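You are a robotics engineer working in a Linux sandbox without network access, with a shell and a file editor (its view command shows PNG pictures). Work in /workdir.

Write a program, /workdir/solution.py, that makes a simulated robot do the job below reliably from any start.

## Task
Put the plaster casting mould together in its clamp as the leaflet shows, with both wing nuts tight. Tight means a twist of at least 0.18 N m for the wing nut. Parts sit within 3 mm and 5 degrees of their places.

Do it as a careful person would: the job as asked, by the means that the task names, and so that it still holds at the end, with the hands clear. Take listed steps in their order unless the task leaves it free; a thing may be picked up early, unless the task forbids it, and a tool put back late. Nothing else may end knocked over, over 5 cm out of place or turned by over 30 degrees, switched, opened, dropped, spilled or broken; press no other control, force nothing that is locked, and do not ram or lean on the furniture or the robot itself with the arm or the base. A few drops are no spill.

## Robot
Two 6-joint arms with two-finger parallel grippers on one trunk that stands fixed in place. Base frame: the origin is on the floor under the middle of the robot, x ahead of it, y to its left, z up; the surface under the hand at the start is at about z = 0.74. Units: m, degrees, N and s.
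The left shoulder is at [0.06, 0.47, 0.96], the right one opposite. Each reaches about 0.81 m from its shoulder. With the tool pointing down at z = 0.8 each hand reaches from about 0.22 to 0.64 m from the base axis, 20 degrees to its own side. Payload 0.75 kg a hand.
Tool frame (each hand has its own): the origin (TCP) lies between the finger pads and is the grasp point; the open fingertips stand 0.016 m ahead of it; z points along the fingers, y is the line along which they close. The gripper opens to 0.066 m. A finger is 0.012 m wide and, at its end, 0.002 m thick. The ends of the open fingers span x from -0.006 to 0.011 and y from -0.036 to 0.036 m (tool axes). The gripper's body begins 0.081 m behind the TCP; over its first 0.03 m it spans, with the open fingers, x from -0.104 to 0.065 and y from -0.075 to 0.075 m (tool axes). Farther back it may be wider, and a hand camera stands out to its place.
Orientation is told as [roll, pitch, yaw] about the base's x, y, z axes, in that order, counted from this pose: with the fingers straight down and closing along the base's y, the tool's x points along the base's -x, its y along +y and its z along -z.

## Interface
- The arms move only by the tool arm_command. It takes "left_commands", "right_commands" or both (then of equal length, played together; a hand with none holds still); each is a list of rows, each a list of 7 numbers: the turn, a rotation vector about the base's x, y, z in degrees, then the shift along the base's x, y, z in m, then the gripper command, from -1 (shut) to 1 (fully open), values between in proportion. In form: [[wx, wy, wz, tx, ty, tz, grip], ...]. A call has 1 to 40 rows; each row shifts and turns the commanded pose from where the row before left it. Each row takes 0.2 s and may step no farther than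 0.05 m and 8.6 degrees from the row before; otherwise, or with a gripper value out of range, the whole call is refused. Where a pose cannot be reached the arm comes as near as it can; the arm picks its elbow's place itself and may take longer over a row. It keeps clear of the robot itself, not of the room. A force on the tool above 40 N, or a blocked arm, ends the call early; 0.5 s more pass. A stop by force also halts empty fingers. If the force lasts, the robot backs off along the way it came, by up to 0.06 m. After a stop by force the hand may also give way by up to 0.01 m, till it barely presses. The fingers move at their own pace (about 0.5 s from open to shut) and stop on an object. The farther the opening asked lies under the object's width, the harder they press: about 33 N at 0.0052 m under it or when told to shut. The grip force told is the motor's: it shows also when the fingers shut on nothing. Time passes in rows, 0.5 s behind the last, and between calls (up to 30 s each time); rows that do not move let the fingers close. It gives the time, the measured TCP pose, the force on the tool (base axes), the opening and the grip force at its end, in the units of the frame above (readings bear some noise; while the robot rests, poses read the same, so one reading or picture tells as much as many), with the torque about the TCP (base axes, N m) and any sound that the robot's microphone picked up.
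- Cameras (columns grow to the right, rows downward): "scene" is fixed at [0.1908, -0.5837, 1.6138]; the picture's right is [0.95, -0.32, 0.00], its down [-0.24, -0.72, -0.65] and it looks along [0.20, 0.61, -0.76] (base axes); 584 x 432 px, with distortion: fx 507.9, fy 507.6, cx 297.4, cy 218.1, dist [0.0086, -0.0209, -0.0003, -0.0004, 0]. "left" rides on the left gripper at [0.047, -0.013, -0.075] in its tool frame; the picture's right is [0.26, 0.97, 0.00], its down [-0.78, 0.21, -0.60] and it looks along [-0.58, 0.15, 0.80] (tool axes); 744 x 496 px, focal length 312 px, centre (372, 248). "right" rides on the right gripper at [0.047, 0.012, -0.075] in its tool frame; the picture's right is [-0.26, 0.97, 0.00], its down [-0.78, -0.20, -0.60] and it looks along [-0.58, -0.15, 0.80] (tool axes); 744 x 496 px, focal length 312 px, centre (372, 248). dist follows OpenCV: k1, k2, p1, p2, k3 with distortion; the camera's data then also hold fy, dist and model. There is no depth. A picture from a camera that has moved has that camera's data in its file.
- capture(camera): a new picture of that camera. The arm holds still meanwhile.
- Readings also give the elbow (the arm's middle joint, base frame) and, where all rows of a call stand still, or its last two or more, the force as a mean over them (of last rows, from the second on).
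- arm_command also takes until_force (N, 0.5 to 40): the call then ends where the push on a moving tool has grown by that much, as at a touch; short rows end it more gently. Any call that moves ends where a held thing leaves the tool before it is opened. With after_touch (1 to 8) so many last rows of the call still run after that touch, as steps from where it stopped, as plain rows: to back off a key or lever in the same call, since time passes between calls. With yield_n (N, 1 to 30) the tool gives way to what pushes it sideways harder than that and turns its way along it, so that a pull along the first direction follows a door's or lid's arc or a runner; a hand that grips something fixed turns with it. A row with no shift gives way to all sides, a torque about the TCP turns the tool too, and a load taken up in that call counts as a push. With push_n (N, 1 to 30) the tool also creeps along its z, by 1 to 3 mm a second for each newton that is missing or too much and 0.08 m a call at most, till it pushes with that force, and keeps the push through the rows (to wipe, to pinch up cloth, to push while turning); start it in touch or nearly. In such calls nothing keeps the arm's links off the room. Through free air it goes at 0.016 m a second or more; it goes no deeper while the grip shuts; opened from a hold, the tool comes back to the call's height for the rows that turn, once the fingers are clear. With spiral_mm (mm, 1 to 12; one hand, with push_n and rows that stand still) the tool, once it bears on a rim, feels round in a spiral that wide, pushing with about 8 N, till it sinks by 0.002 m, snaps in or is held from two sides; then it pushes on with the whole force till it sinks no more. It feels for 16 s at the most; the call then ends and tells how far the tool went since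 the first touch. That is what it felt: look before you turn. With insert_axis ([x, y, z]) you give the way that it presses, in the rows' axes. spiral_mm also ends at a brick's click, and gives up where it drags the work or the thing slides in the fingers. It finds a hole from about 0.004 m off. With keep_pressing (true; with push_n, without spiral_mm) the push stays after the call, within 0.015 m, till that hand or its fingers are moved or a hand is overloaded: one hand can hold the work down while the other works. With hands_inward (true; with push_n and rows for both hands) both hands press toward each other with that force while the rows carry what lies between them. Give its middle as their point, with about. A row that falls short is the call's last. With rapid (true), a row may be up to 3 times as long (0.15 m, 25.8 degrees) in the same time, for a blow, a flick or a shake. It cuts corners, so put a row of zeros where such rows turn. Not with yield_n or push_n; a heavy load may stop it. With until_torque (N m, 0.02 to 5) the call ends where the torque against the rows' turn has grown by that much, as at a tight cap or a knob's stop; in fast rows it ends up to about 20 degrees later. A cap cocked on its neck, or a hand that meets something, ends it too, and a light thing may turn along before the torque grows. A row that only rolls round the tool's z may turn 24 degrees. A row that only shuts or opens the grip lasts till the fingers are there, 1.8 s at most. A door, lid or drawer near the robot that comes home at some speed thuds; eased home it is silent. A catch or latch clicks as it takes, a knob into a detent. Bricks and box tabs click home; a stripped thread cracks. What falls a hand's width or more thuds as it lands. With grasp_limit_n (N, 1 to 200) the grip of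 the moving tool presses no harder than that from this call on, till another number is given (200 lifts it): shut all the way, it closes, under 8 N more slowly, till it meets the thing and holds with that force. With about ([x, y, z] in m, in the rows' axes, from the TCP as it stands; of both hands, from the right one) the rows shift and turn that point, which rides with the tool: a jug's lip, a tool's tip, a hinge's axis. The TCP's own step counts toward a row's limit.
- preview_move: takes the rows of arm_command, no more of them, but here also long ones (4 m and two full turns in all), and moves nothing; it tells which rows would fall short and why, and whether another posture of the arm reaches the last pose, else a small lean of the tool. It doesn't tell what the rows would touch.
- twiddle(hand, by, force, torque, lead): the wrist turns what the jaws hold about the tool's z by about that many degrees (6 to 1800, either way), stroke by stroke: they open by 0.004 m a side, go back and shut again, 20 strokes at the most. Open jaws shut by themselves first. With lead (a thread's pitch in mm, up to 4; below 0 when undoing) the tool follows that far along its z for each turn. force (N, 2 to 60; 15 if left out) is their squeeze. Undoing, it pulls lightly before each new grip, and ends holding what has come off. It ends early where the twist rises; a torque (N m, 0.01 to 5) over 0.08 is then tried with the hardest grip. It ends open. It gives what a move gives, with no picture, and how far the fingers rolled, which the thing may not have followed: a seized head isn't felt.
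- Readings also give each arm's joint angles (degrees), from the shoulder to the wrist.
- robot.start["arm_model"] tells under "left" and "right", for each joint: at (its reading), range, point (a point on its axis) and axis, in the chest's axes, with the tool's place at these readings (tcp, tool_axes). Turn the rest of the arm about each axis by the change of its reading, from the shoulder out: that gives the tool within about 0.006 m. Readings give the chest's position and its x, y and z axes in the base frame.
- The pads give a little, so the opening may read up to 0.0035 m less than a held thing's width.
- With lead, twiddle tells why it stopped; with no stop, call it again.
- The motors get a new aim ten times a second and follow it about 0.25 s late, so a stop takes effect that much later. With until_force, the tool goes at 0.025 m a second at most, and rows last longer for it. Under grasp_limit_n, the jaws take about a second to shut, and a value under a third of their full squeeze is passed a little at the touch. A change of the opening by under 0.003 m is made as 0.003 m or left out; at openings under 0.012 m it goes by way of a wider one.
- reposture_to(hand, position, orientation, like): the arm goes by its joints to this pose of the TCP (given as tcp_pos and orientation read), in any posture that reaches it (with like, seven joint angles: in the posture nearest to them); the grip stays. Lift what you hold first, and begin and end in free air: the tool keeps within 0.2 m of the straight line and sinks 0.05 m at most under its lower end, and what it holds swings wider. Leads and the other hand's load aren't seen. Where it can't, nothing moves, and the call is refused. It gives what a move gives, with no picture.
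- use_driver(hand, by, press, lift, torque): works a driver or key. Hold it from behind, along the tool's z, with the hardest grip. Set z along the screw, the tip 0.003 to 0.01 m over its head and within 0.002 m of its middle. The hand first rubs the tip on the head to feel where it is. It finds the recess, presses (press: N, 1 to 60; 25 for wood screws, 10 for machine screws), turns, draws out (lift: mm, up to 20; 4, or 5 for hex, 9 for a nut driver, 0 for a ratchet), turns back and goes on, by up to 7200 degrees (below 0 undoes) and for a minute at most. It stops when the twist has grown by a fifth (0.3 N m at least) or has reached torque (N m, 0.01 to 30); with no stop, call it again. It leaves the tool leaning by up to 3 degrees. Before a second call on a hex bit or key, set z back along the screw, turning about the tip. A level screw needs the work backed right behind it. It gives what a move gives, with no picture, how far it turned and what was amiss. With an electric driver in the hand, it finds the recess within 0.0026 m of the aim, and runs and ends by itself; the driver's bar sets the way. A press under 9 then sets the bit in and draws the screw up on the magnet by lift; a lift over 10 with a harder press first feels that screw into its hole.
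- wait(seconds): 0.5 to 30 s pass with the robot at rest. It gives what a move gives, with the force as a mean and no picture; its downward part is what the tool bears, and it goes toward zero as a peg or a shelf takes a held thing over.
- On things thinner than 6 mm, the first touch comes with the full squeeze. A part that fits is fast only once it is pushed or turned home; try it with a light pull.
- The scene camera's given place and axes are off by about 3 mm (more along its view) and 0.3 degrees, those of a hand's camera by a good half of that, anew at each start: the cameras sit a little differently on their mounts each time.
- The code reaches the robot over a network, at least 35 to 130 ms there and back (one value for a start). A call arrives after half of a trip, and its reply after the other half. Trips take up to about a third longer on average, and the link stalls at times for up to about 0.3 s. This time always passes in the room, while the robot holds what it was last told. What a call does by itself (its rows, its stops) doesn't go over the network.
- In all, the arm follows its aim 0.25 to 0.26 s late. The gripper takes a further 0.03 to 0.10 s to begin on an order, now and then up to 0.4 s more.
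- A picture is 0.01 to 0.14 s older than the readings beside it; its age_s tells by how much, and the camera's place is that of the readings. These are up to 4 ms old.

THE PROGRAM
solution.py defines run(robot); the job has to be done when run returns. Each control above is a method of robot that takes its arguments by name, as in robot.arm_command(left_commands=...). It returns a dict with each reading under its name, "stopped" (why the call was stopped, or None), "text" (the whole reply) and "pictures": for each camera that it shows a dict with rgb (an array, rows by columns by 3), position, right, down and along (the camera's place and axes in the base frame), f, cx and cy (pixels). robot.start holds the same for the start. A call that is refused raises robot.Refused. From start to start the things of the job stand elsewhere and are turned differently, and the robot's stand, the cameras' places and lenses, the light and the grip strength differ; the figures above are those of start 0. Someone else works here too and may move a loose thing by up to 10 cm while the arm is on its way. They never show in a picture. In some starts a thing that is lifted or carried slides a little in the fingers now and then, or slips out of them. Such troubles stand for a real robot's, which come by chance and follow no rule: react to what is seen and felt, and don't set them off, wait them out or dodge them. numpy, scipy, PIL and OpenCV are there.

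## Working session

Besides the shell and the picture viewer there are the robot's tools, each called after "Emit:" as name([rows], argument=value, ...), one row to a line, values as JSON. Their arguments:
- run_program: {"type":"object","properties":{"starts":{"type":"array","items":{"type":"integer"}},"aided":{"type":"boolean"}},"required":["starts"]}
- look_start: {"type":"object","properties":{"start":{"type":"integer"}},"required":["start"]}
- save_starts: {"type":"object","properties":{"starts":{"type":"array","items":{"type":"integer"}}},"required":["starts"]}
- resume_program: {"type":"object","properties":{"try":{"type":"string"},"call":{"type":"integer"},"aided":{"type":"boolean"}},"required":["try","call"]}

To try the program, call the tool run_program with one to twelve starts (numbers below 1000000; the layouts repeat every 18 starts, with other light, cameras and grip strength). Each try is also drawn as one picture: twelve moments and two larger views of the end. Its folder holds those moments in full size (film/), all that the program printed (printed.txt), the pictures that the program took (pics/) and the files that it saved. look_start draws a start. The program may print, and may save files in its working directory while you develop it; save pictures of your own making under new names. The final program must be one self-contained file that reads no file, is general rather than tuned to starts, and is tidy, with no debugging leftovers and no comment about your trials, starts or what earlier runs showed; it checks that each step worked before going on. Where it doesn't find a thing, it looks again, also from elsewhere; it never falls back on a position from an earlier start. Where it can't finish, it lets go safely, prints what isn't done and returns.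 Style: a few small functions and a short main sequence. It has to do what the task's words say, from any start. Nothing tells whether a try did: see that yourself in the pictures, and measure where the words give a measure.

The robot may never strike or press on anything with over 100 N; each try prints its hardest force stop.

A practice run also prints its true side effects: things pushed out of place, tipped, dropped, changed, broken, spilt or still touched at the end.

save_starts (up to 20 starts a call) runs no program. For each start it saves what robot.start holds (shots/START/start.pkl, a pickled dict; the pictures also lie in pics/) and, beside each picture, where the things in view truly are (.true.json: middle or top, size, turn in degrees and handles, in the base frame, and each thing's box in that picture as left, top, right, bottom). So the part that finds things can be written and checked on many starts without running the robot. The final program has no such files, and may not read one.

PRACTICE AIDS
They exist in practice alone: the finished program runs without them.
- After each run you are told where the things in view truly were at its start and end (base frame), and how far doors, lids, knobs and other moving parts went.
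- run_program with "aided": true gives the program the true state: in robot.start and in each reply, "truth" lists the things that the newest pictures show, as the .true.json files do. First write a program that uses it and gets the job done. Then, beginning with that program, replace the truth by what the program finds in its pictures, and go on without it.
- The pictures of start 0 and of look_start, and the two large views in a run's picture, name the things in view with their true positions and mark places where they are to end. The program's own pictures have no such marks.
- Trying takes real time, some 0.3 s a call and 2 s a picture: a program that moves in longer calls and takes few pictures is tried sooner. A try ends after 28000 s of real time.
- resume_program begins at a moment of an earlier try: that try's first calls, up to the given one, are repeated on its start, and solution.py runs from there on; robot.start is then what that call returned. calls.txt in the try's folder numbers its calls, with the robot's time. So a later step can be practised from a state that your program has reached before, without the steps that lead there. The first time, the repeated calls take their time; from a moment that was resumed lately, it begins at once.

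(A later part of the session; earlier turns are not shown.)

```bash
cd /workdir; grep -h "CURVE\|GRIP\|STOP\|Error\|File" runs/067*/printed.txt | sed "s/CURVE//; s/^\[[0-9 s]*\]//; s/  */ /g" | cut -c1-120
```

```text
 GRIP r w 16.0 T 0.08 L 1984 R 1845 tilt [0]
 r roll -19 T 0.09 w 15.8 walk [ 0.2 -0.3 0.3] L 1984 R 1865 tilt [0]
 r roll 1 T 0.12 w 15.8 walk [ 0.8 -0.4 0.4] L 1984 R 1885 tilt [0]
 r roll 21 T 0.12 w 15.7 walk [ 1. -0.9 0.5] L 1984 R 1904 tilt [0]
 r roll 41 T 0.11 w 15.7 walk [ 1.1 -1.3 0.5] L 1984 R 1924 tilt [0]
 r roll 61 T 0.13 w 15.7 walk [ 1. -1.6 0.5] L 1984 R 1944 tilt [0]
 r roll 81 T 0.12 w 15.7 walk [ 0.3 -2. 0.7] L 1984 R 1964 tilt [0]
 r roll 101 T 0.12 w 15.5 walk [-0. -2.2 0.7] L 1984 R 1984 tilt [0]
 r roll 121 T 0.14 w 15.5 walk [-0.3 -2.2 0.6] L 1984 R 2004 tilt [0]
 r roll 141 T 0.12 w 15.5 walk [-0.6 -1.9 0.7] L 1984 R 2023 tilt [0]
 r roll 161 T 0.13 w 15.3 walk [-0.9 -1.7 0.9] L 1984 R 2043 tilt [0]
 GRIP r w 16.7 T -0.04 L 1984 R 2043 tilt [0]
 r roll -1 T 0.07 w 16.6 walk [ 0.3 -0.2 0.2] L 1984 R 2063 tilt [0]
 r roll 19 T 0.07 w 16.6 walk [ 0.6 -0.5 0.4] L 1984 R 2082 tilt [0]
 r roll 24 T 0.11 w 16.6 walk [ 0.6 -0.6 0.4] L 1984 R 2087 tilt [0]
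 r roll 29 T 0.14 w 16.6 walk [ 0.5 -0.8 0.5] L 1984 R 2092 tilt [0]
 r roll 35 T 0.12 w 16.6 walk [ 0.6 -0.8 0.5] L 1984 R 2097 tilt [0]
 r roll 40 T 0.11 w 16.4 walk [ 0.7 -1. 0.3] L 1984 R 2102 tilt [0]
 r roll 45 T 0.08 w 16.4 walk [ 0.7 -1. 0.4] L 1984 R 2107 tilt [0]
 r roll 50 T 0.08 w 16.4 walk [ 0.7 -1.2 0.4] L 1984 R 2112 tilt [0]
 r roll 54 T 0.12 w 16.4 walk [ 0.5 -1.2 0.4] L 1984 R 2117 tilt [0]
 r roll 60 T 0.10 w 16.4 walk [ 0.5 -1.4 0.5] L 1984 R 2122 tilt [0]
 r roll 65 T 0.09 w 16.4 walk [ 0.5 -1.4 0.4] L 1984 R 2127 tilt [0]
 r roll 69 T 0.11 w 16.4 walk [ 0.4 -1.5 0.5] L 1984 R 2132 tilt [0]
 GRIP l w 17.3 T 0.08 L 1985 R 2132 tilt [0]
 l roll -26 T 0.10 w 17.3 walk [ 0.2 -0.5 0. ] L 2004 R 2132 tilt [0]
 l roll -6 T 0.10 w 17.3 walk [ 0.2 -1. 0. ] L 2024 R 2132 tilt [0]
 l roll 14 T 0.08 w 16.9 walk [ 0.1 -1.6 0.2] L 2043 R 2132 tilt [0]
 l roll 34 T 0.12 w 16.9 walk [-0.5 -2. 0.6] L 2063 R 2132 tilt [0]
 l roll 54 T 0.09 w 16.9 walk [-0.9 -2.2 0.6] L 2083 R 2132 tilt [0]
 l roll 59 T 0.11 w 16.9 walk [-0.9 -2.3 0.5] L 2088 R 2132 tilt [0]
 l roll 64 T 0.11 w 16.9 walk [-1. -2.4 0.6] L 2093 R 2132 tilt [0]
 l roll 69 T 0.15 w 16.9 walk [-1.1 -2.4 0.5] L 2098 R 2132 tilt [0]
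 l roll 75 T 0.11 w 16.7 walk [-1.2 -2.4 0.5] L 2103 R 2132 tilt [0]
 l roll 79 T 0.12 w 16.7 walk [-1.5 -2.3 0.5] L 2108 R 2132 tilt [0]
 l roll 84 T 0.10 w 16.7 walk [-1.8 -2.2 1. ] L 2113 R 2132 tilt [0]
 l roll 89 T 0.12 w 16.7 walk [-1.9 -2.2 1. ] L 2118 R 2132 tilt [0]
 l roll 94 T 0.15 w 16.7 walk [-1.9 -2.2 0.9] L 2123 R 2132 tilt [0]
 l roll 99 T 0.11 w 16.7 walk [-2. -2.1 0.9] L 2128 R 2132 tilt [0]
 l roll 104 T 0.14 w 16.7 walk [-2.1 -2.1 0.8] L 2133 R 2132 tilt [0]
 GRIP r w 16.9 T 0.05 L 2133 R 2132 tilt [0]
 r roll -106 T 0.10 w 16.7 walk [0. 0. 0.] L 2133 R 2136 tilt [0]
 r roll -101 T 0.18 w 16.7 walk [0.1 0.2 0.1] L 2133 R 2141 tilt [0]
 r roll -96 T 0.15 w 16.7 walk [0.1 0.3 0.1] L 2133 R 2147 tilt [0]
 r roll -91 T 0.16 w 16.7 walk [0.3 0.4 0.1] L 2133 R 2151 tilt [0]
 r roll -86 T 0.15 w 16.7 walk [0.3 0.5 0.1] L 2133 R 2156 tilt [0]
 r roll -81 T 0.20 w 16.7 walk [0.5 0.5 0.1] L 2133 R 2161 tilt [0]
 r roll -76 T 0.16 w 16.7 walk [0.6 0.6 0.2] L 2133 R 2166 tilt [0]
 r roll -71 T 0.16 w 16.6 walk [0.8 0.6 0.5] L 2133 R 2169 tilt [0]
 r roll -66 T 0.21 w 16.6 walk [0.9 0.8 0.7] L 2133 R 2173 tilt [0]
 r roll -61 T 0.21 w 16.6 walk [1.2 0.7 0.9] L 2133 R 2176 tilt [0]
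 GRIP l w 17.3 T 0.01 L 2133 R 2176 tilt [0]
 l roll -72 T 0.15 w 17.3 walk [ 0.3 -0.2 -0. ] L 2137 R 2176 tilt [0]
 l roll -67 T 0.17 w 17.3 walk [ 0.3 -0.3 -0. ] L 2143 R 2176 tilt [0]
 l roll -62 T 0.19 w 17.3 walk [ 0.3 -0.3 -0. ] L 2147 R 2176 tilt [0]
 l roll -57 T 0.21 w 17.3 walk [ 0.3 -0.7 -0.1] L 2152 R 2176 tilt [0]
 l roll -52 T 0.24 w 17.3 walk [ 0.5 -0.8 -0.1] L 2157 R 2176 tilt [0]
 l roll -47 T 0.24 w 17.3 walk [ 0.4 -1. -0.1] L 2161 R 2176 tilt [0]
 l roll -42 T 0.22 w 17.5 walk [ 0. -1.2 0. ] L 2162 R 2176 tilt [0]
 l roll -37 T 0.21 w 17.6 walk [-0.1 -1.2 -0.1] L 2163 R 2176 tilt [0]
 l roll -32 T 0.27 w 17.6 walk [-0.1 -1.3 -0.1] L 2168 R 2176 tilt [0]
 l roll -27 T 0.25 w 17.6 walk [-0.1 -1.4 -0.1] L 2173 R 2176 tilt [0]
 l roll -22 T 0.31 w 17.6 walk [-0. -1.5 0. ] L 2177 R 2176 tilt [0]
 GRIP r w 16.6 T 0.10 L 2177 R 2176 tilt [0]
 r roll -63 T 0.18 w 16.4 walk [ 0.2 -0. 0.3] L 2177 R 2176 tilt [0]
 r roll -58 T 0.35 w 16.4 walk [0.1 0.2 0.6] L 2177 R 2176 tilt [0]
 r roll -53 T 0.39 w 16.4 walk [0.1 0.2 0.7] L 2177 R 2180 tilt [0]
 r roll -49 T 0.45 w 16.4 walk [0.1 0.2 0.7] L 2177 R 2184 tilt [0]
 r roll -44 T 0.50 w 16.6 walk [0. 0.5 0.8] L 2177 R 2188 tilt [0]
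 r roll -38 T 0.57 w 16.6 walk [0.2 0.6 0.9] L 2177 R 2192 tilt [0]
 r roll -34 T 0.61 w 16.7 walk [0.5 0.9 1. ] L 2177 R 2196 tilt [0]
 r roll -29 T 0.60 w 16.9 walk [0.7 1.2 1.1] L 2177 R 2199 tilt [0]
 r roll -24 T 0.65 w 16.7 walk [1. 1.7 1.2] L 2177 R 2201 tilt [0]
 GRIP l w 17.5 T 0.02 L 2177 R 2202 tilt [0]
 l roll -29 T 0.18 w 17.5 walk [-0.5 0.1 0. ] L 2177 R 2202 tilt [0]
 l roll -24 T 0.43 w 17.6 walk [-0.3 0.2 0. ] L 2177 R 2202 tilt [0]
 l roll -19 T 0.54 w 17.6 walk [-0.3 0.3 0. ] L 2182 R 2202 tilt [0]
 l roll -14 T 0.57 w 17.6 walk [-0.2 0.3 0.1] L 2186 R 2202 tilt [0]
 l roll -9 T 0.57 w 17.8 walk [-0. 0.2 0.1] L 2190 R 2202 tilt [0]
 l roll -4 T 0.55 w 17.8 walk [ 0.2 -0. 0.2] L 2194 R 2202 tilt [0]
 l roll 1 T 0.58 w 17.8 walk [0.2 0. 0.3] L 2199 R 2202 tilt [0]
 l roll 6 T 0.68 w 17.8 walk [ 0.3 -0.1 0.3] L 2203 R 2202 tilt [0]
 GRIP r w 17.3 T 0.11 L 2204 R 2202 tilt [0]
 r roll -36 T 0.23 w 17.5 walk [-0.1 -0. -0.1] L 2204 R 2202 tilt [0]
 r roll -31 T 0.23 w 17.5 walk [-0.2 0. -0.2] L 2204 R 2203 tilt [0]
 r roll -26 T 0.52 w 17.6 walk [-0.2 0.4 -0.1] L 2204 R 2205 tilt [0]
 r roll -22 T 0.74 w 18.2 walk [0.1 0.4 0. ] L 2204 R 2207 tilt [0]
 r roll -17 T 0.79 w 18.5 walk [0.4 0.9 0.2] L 2204 R 2208 tilt [0]
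 r roll -12 T 0.79 w 19.3 walk [1.1 1.8 0.6] L 2204 R 2209 tilt [0]
 r roll -8 T 1.01 w 20.0 walk [2.1 2.1 0.6] L 2204 R 2209 tilt [0]
 GRIP l w 17.5 T 0.03 L 2204 R 2211 tilt [0]
 l roll -1 T 0.23 w 17.3 walk [ 0.3 -0.3 -0.1] L 2205 R 2211 tilt [0]
 l roll 3 T 0.22 w 17.5 walk [ 0. 0.1 -0.1] L 2206 R 2211 tilt [0]
 l roll 9 T 0.23 w 17.5 walk [-0.1 0.2 -0.2] L 2210 R 2211 tilt [0]
 l roll 13 T 0.22 w 17.5 walk [-0.1 0.1 -0.1] L 2215 R 2211 tilt [0]
 l roll 18 T 0.28 w 17.5 walk [-0.1 0.3 -0.1] L 2219 R 2211 tilt [0]
 l roll 24 T 0.29 w 17.5 walk [-0.1 0.2 0. ] L 2224 R 2211 tilt [0]
 l roll 28 T 0.32 w 17.5 walk [0. 0.2 0. ] L 2229 R 2211 tilt [0]
 l roll 33 T 0.29 w 17.5 walk [0.1 0.3 0. ] L 2233 R 2211 tilt [0]
 GRIP r w 15.8 T 0.10 L 2233 R 2211 tilt [0]
 r roll -27 T 0.21 w 15.7 walk [ 0.1 -0.1 0.2] L 2233 R 2211 tilt [0]
 r roll -23 T 0.33 w 15.7 walk [ 0.2 -0.1 0.4] L 2233 R 2211 tilt [0]
 r roll -18 T 0.61 w 16.4 walk [0.5 0.2 0.5] L 2233 R 2211 tilt [0]
 r roll -13 T 0.64 w 16.7 walk [1.5 1.2 0.7] L 2233 R 2211 tilt [0]
 r roll -8 T 0.88 w 17.3 walk [1.8 1.6 0.9] L 2233 R 2212 tilt [0]
 r roll -4 T 1.39 w 17.6 walk [2.1 1.6 0.9] L 2233 R 2214 tilt [0]
 GRIP l w 16.4 T 0.13 L 2233 R 2215 tilt [0]
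 l roll 28 T 0.24 w 16.4 walk [0. 0.1 0.1] L 2233 R 2215 tilt [0]
 l roll 33 T 0.27 w 16.6 walk [-0.1 0.5 0.1] L 2233 R 2215 tilt [0]
 l roll 38 T 0.53 w 16.9 walk [-0.1 -0.4 0.2] L 2233 R 2215 tilt [0]
 l roll 43 T 0.58 w 17.1 walk [-0.1 -1.2 0.3] L 2235 R 2215 tilt [0]
 l roll 47 T 0.70 w 17.1 walk [-0. -1.6 0.3] L 2239 R 2215 tilt [0]
 l roll 52 T 0.80 w 17.3 walk [-0.1 -1.8 0.4] L 2243 R 2215 tilt [0]
 l roll 57 T 0.87 w 17.5 walk [-0.3 -1.7 0.4] L 2248 R 2215 tilt [0]
 l roll 61 T 1.23 w 17.5 walk [-0.4 -1.6 0.4] L 2251 R 2215 tilt [0]
 GRIP r w 15.3 T -0.16 L 2252 R 2215 tilt [0]
 r roll -77 T -0.26 w 15.5 walk [ 0.4 -0.4 -0. ] L 2252 R 2215 tilt [0]
 r roll -82 T -0.56 w 15.8 walk [ 0.2 -0.4 0. ] L 2252 R 2215 tilt [0]
 r roll -87 T -0.71 w 16.4 walk [-0.5 0.2 0. ] L 2252 R 2214 tilt [0]
 r roll -90 T -1.36 w 16.9 walk [-1.1 0.3 -0. ] L 2252 R 2213 tilt [0]
 GRIP l w 15.8 T -0.11 L 2252 R 2212 tilt [0]
 l roll -7 T -0.17 w 15.7 walk [-0. 0.1 0.3] L 2252 R 2212 tilt [0]
 l roll -12 T -0.46 w 15.7 walk [0. 0. 0.5] L 2252 R 2212 tilt [0]
 l roll -16 T -0.67 w 16.4 walk [ 0.6 -0. 0.8] L 2251 R 2212 tilt [0]
 l roll -21 T -0.67 w 16.7 walk [ 1.8 -0.4 0.9] L 2251 R 2212 tilt [0]
 l roll -26 T -0.96 w 17.1 walk [ 2.3 -0.3 1. ] L 2249 R 2212 tilt [0]
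 l roll -31 T -0.88 w 17.3 walk [ 2.3 -0.2 1. ] L 2244 R 2212 tilt [0]
 l roll -36 T -0.89 w 17.1 walk [ 2.2 -0.1 1. ] L 2239 R 2212 tilt [0]
 l roll -41 T -0.88 w 16.9 walk [2.2 0. 1. ] L 2233 R 2212 tilt [0]
 l roll -46 T -0.84 w 16.6 walk [ 2.3 -0.1 0.9] L 2228 R 2212 tilt [0]
 l roll -51 T -0.77 w 16.6 walk [ 2.2 -0. 0.9] L 2222 R 2212 tilt [0]
```

```bash
cd /workdir; ls; wc -l src/*.py; cat src/p7_nuts.py
```

```text
base.py
build.py
dev
mont.py
old
pics
runs
shots
solution.py
src
start0
survey.py
topview.py
  215 src/p1_shapes.py
  491 src/p2_vision.py
  205 src/p3_arm.py
  186 src/p4_cell.py
  172 src/p5_plan.py
  314 src/p6_handle.py
  150 src/p6z_tipped.py
  118 src/p7_nuts.py
   29 src/p8_main.py
 1880 total


# ---------------------------------------------------------------- the wing nuts

PITCH, PUSHING, PRISED, PASSING, SINK = 1.25, 22, 26, 52, 9
PIVOT = np.array([[0, 0, TIP[2]]])
LAST_ROLL, BACKLASH = 165, 35
NEARLY_DOWN, SNUG, TIGHT = 1.5, 0.3, 0.5


class Spanner:
    """Turns a wing nut by pushing on its wings with both fingertips, which works with a tilted hand too."""

    def __init__(self, cell, nut):
        self.cell, self.nut = cell, nut
        for self.tilt, self.arm in product(range(4, 50, 3), cell.arms):
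            if np.isfinite(strain(self.arm, self.pose(), self.pose(raised=True))):
                break
        else:
            raise Trouble(f"the {nut.seat.name} is out of reach")
        cell.park(but=self.arm)
        self.arm.opening = PASSING
        cell.travel(self.arm, self.pose(raised=True))
        self.look()

    def look(self):
        """See where the nut is; it may have turned by any angle."""
        view, nut = self.cell.look(self.arm), self.nut
        if nut.score is not None and nut.score < 0.7:
            measure_from([view], nut, [nut.local() @ turn("z", a) for a in range(0, 180, 15)], PLAY["nut"])
            if nut.score < 0.2:
                raise Trouble(f"the {nut.seat.name} is not to be seen on its rod")

    def pose(self, roll=0, raised=False):
        point = self.nut.pose()[:3, 3] + [0, 0, 6 + self.tilt / 12 + raised * (20 + 0.4 * self.tilt)]
        return (shift(*point) @ turn("z", bearing(point - SHOULDER[self.arm.hand])) @ turn("y", -self.tilt) @ DOWN
                @ turn("z", roll) @ shift(*-PIVOT[0]))

    def roll(self):
        return SIGNS[self.arm.hand][5] * self.arm.linkage.q[5]

    def roll_to(self, roll, **options):
        goal = np.r_[self.arm.command[:5], SIGNS[self.arm.hand][5] * roll]
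        self.arm.send(self.arm.rows(goal, 1), **options)

    def torque(self):
        return -self.arm.tool.pose()[:3, 2] @ self.arm.reply[self.arm.hand + "_torque"]

    def gap(self):
        """How high the nut stands above the bar."""
        return self.nut.local()[2, 3] - BAR_Z - BAR_HEIGHT

    def engage(self):
        """Set the fingertips between the wings; gives the roll at which they will meet them."""
        wings = bearing(inv(self.pose())[:3, :3] @ self.nut.pose()[:3, 1]) - 90
        first = (wings + 90 + LAST_ROLL - 5) % 180 - LAST_ROLL + 5
        self.roll_to(first)
        self.arm.settle(self.pose(first), PIVOT, 1.3)
        self.arm.grip(PUSHING)
        return first + BACKLASH

    def release(self, met):
        """Rise clear of the wings and see where the nut has got to."""
        turned = max(0, self.roll() - met)
        self.nut.put(self.nut.local() @ turn("z", -turned) @ shift(z=-PITCH * turned / 360), PLAY["nut"], self.cell.clamp)
        self.arm.opening = PASSING
        self.arm.slide(self.pose(self.roll() - 8, raised=True))
        self.arm.synchronise()
        self.look()

    def run_down(self):
        """Spin the nut down till it almost touches the bar; any further, it would tip the bar."""
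        for _ in range(24):
            if self.gap() < NEARLY_DOWN + 0.15:
                return
            met = self.engage()
            self.roll_to(min(LAST_ROLL, met + 360 * (self.gap() - NEARLY_DOWN) / PITCH), until_torque=SNUG)
            self.release(met)
        raise Trouble(f"the {self.nut.seat.name} does not run down its thread")

    def tighten(self, torque):
        """Turn in small steps till the nut holds out against a torque; gives whether it did so from the start.

        The fingertips rest on the bar, or they would ride up.
        """
        wings = self.nut.pose()[:3, 1]
        for _ in range(16):
            met, held = self.engage(), False
            self.arm.slide(shift(z=-SINK) @ self.arm.tool.pose())
            for roll in np.arange(met - 5, LAST_ROLL, 10):
                self.roll_to(roll, until_torque=2 * TIGHT)
                stopped = self.arm.reply["stopped"] or ""
                held = self.torque() > torque or "torque" in stopped or self.arm.width > PRISED
                if held or stopped:
                    break
            self.release(met)
            if held and self.gap() < NEARLY_DOWN:
                return abs(wings @ self.nut.pose()[:3, 1]) > 0.96
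        raise Trouble(f"the {self.nut.seat.name} does not get tight")


def fasten(cell):
    """Run both nuts down, then tighten them in turn till neither gives any more; gives whether that worked."""
    left, right = (seated(cell, step) for step in STEPS[-2:])
    try:
        for nut in (left, right):
            Spanner(cell, nut).run_down()
        Spanner(cell, nut).tighten(SNUG)
        firm = []
        for nut in (left, right) * 4:
            firm.append(Spanner(cell, nut).tighten(TIGHT))
            if len(firm) > 2 and all(firm[-2:]):
                break
    except Trouble as trouble:
        print(f"Trying again, since {trouble}.")
        confirm(cell, nut)
        return False
    return True
```

```bash
cd /workdir; cat src/p8_main.py; cat src/p4_cell.py
```

```text
# ---------------------------------------------------------------- the job

def withdraw(cell):
    """Put down whatever is held and take both hands out of the way."""
    for action in (set_down, Cell.park):
        try:
            action(cell)
        except Trouble as trouble:
            print(f"While withdrawing, {trouble}.")


def run(robot):
    cell = Cell(robot)
    try:
        cell.survey()
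        fetch_early(cell)
        for _ in range(4):
            assemble(cell)
            if fasten(cell):
                break
        else:
            raise Trouble("the wing nuts do not get tight")
        print("The mould is together and both wing nuts are tight.")
    except Trouble as trouble:
        missing = [step.name for step in undone(cell)]
        print(f"Stopped: {trouble}. Not done: {', '.join(missing + ['tightening'])}.")
    withdraw(cell)


# ---------------------------------------------------------------- looking and moving about

KINDS = ["clamp", "leaflet", "foot", "collar", "bar", "side", "side", "side", "side", "nut", "nut"]
PARKED = np.array([65, -20, 105, 0, 95, 0])
PLAY = {"foot": flat(0.7, 0.5), "side": flat(0.4, 0.4), "collar": flat(0.5, 0.4),
        "bar": np.array([0.7, 0.7, 0.2, 0.2, 0.2, 0.4]), "nut": np.array([0.15, 0.15, 0.4, 0.2, 0.2, 6])}
SLIP = np.array([1, 0.4, 1, 1, 1.5, 1.2])
ROOMY, LEVELS = 22, (0, 90, 130, 170, 210, 250, 290, 340)


class Cell:
    """The robot and everything that it knows of its table."""

    def __init__(self, robot):
        self.robot, self.belief = robot, Belief()
        self.things = [Thing(self.belief, kind) for kind in KINDS]
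        self.clamp, self.foot, self.parts = self.things[0], self.things[2], self.things[2:]
        self.margin, self.reserved = 5, []
        self.arms = [Arm(robot, self.belief, hand) for hand in SHOULDER]
        self.scene = Frame(self.belief).put(camera_pose(robot.start["pictures"]["scene"]), loose(3, 0.3))

    def capture(self, arm):
        if arm is None:
            return View(self.robot.capture(camera="scene")["pictures"]["scene"], self.scene, self.things)
        picture = self.robot.capture(camera=arm.hand)["pictures"][arm.hand]
        arm.linkage.q = joints(arm.hand, camera_pose(picture) @ inv(arm.mount))
        if np.abs(arm.linkage.q - arm.seen_at).max() > 0.05:
            arm.tool.put(np.eye(4), loose(0.7, 0.15), arm.linkage)
            arm.linkage.drift(np.full(6, 0.06))
        arm.seen_at = arm.linkage.q
        return View(picture, arm.camera, self.things + [a.fingers for a in self.arms])

    def other(self, arm):
        return self.arms[arm is self.arms[0]]

    def look(self, arm=None, seek=()):
        """Take a picture and bring what is known up to date; search it for lost things of the kinds in seek."""
        view = self.capture(arm)
        if arm and not arm.load:
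            measure(view, arm.fingers)
        for thing in sorted(view.known(), key=lambda t: t.parent is not None and not t.seat):
            if thing.kind in ("leaflet", "fingers") or thing.fell:
                continue
            if thing.seat:
                thing.rattle(PLAY[thing.kind])
            elif thing.parent is None and thing is not self.clamp:
                thing.nudge(1.5, 1.5)
            thing.score = measure(view, thing)
            if thing.score is not None and thing.parent is None and thing is not self.clamp:
                thing.lost = thing.score < (NEEDED[thing.kind] if thing.lost else TRUSTED)
        moved = {t.kind for t in self.things if t.lost and t.score is not None}
        for kind in sorted(moved | set(seek), key=KINDS.index):
            search(view, [t for t in self.things if t.kind == kind and t.lost])
        return view

    def obstacles(self, but=()):
        held = [arm.load for arm in self.arms]
        return self.reserved + [(t.shape, t.pose()) for t in self.things
                                if t.anchor is not None and t not in held and t not in but]

    def room(self, arm, T, obstacles):
        """The least distance of the hand, with what it holds, from the obstacles."""
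        moving = arm.body(T, max(arm.width, arm.opening))
        if arm.load:
            moving.append((arm.load.shape, T @ arm.load.local()))
        return min(clearance(*body, *obstacle) for body in moving for obstacle in obstacles + TABLE_AND_TRUNK)

    def way(self, arm, goal, level):
        """Joint readings that lead up to a level, across and down to goal."""
        legs = []
        for T in (arm.tool.pose(), goal):
            rise = max(0, level - T[2, 3])
            legs.append([arm.aim(T)] + [arm.aim(arm.within_reach(shift(z=z) @ T)).clip(*STOPS)
                                        for z in np.linspace(0, rise, 2 + int(rise // 25))[1:] if rise])
        a, b = legs[0][-1], legs[1][-1]
        count = 2 + int((np.abs(b - a) / [3.5, 3.5, 5, 7, 7, 7]).max())
        return legs[0][1:] + list(np.linspace(a, b, count))[1:] + legs[1][-2::-1]

    def clearest_way(self, arm, goal, obstacles, levels):
        """The lowest way to goal that is clear, or else the clearest."""
        ends, best = [arm.tool.pose(), goal], (-np.inf, None)
        tight = [self.room(arm, T, obstacles) - 2 for T in ends]

        def spare(q):
            T = arm.true(q)
            needed = min(ROOMY, *(room + 0.1 * norm(untwist(inv(E) @ T)) for room, E in zip(tight, ends)))
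            return self.room(arm, T, obstacles) - needed

        for level in levels:
            path = self.way(arm, goal, level)
            least = min(0, *map(spare, path))
            best = max(best, (least - level / 200, path), key=lambda b: b[0])
            if least == 0:
                break
        return best[1]

    def travel(self, arm, goal):
        """Go to a pose, slowly over the last stretch near things. If the arm is stopped, it tries a high way once."""
        other = self.other(arm)
        obstacles = self.obstacles() + other.body(other.tool.pose(), other.opening)
        for levels in (LEVELS, LEVELS[-2:]):
            arm.synchronise(anyway=not arm.load and self.room(arm, arm.tool.pose(), obstacles) > ROOMY + 5)
            path = self.clearest_way(arm, goal, obstacles, levels)
            split = len(path)
            while split and self.room(arm, arm.true(path[split - 1]), obstacles) < ROOMY + 5:
                split -= 1
            if arm.follow(path[:split], 0.65 if arm.load else 0.9) and arm.follow(path[split:], 0.25):
                return
        raise Trouble("the arm was stopped on its way")

    def park(self, but=None):
        for arm in self.arms:
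            if arm is not but and np.abs(arm.linkage.q - PARKED).max() > 5:
                self.travel(arm, arm.true(PARKED))

    def look_at(self, arm, point, distance, roll=0, tilt=0, seek=()):
        """Look at a point from above, or as nearly so as the arm reaches."""
        self.park(but=arm)
        for lean in range(tilt, 70, 5):
            T = arm.viewpoint(point, distance, lean, roll)
            if arm.reaches(T) and self.room(arm, T, self.obstacles()) > 25:
                self.travel(arm, T)
                return self.look(arm, seek)
        return None

    def watch(self, arm, thing, pose, tools):
        """Bring the other hand's camera to where it best sees a thing at a pose while arm works at these tool poses."""
        watcher, points = self.other(arm), carry(pose, thing.shape.points[::7])
        obstacles = self.obstacles(but=[thing]) + [body for T in tools for body in arm.body(T, arm.opening)]
        best, watcher.opening = (np.inf, None), WIDEST
        for distance, tilt, swing in product((230, 270, 320, 380), (25, 40, 55), (-30, -15, 0, 15, 30)):
            T = watcher.viewpoint(carry(pose, thing.shape.centre) * [1, 1, 0.8], distance, tilt, swing=swing)
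            cost = distance / 100 + ((tilt - 40) / 25) ** 2 + (swing / 50) ** 2
            if cost < best[0] and watcher.reaches(T) and self.room(watcher, T, obstacles) > 28:
                eye = (T @ watcher.mount)[:3, 3]
                hidden = cast(obstacles, eye, unit(points - eye))[0] < norm(points - eye, axis=1) - 2
                best = min(best, (cost + 4 * hidden.mean(), T), key=lambda b: b[0])
        if best[1] is not None:
            self.travel(watcher, best[1])

    def nearest_arm(self, point):
        return min(self.arms, key=lambda arm: norm(SHOULDER[arm.hand] - point))

    def find(self, things):
        """Look for lost things with the scene camera, then with the hands: at any leads, and all over the table."""
        def missing():
            return {thing.kind for thing in things if thing.lost}

        def visits(lead):
            return sum(norm(lead.place - place) < 40 for place in visited)

        if not missing():
            return
        leads, visited = [Lead(0.7, t.kind, t.middle()) for t in things if t.lost and t.anchor is not None], []
        leads += [Lead(0.36, None, np.array([x, y, 0])) for y in (-150, -400, 100, 350, 550) for x in (400, 620)]
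        self.park()
        view = self.look(seek=missing())
        while missing() and len(visited) < 26:
            found = [thing.middle() for thing in self.parts if not thing.lost]
            leads = [lead for lead in leads + (view.leads if view else [])
                     if not lead.kind or lead.kind in missing() and all(norm(lead.place - p) > 25 for p in found)]
            lead = max(leads, key=lambda lead: lead.score - 0.2 * visits(lead))
            distance, roll = min(330, 170 + 1.5 * SHAPES[lead.kind or "clamp"].radius), (0, 70, -70)[visits(lead) % 3]
            view = self.look_at(self.nearest_arm(lead.place), lead.place, distance, roll, 10, missing())
            visited.append(lead.place)
            for thing in things:
                thing.fell |= thing.lost and thing.anchor is not None and len(visited) > 1
        for thing in things:
            if thing.lost:
                thing.put(None, FIRM)

    def survey(self):
        """Find the clamp, calibrate both arms on it, and find the parts."""
        self.park()
        self.look(seek=KINDS)
        self.find([self.clamp])
        if self.clamp.lost:
            raise Trouble("the clamp was not found")
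        for arm in self.arms:
            good = 0
            for distance, roll, tilt in ((380, 0, 0), (320, 50, 0), (300, -50, 20), (350, 90, 0), (330, -20, 10)):
                if good < 3 and self.look_at(arm, self.clamp.pose()[:3, 3], distance, roll, tilt, seek=KINDS):
                    good += (self.clamp.score or 0) >= TRUSTED
        self.find(self.parts)
```

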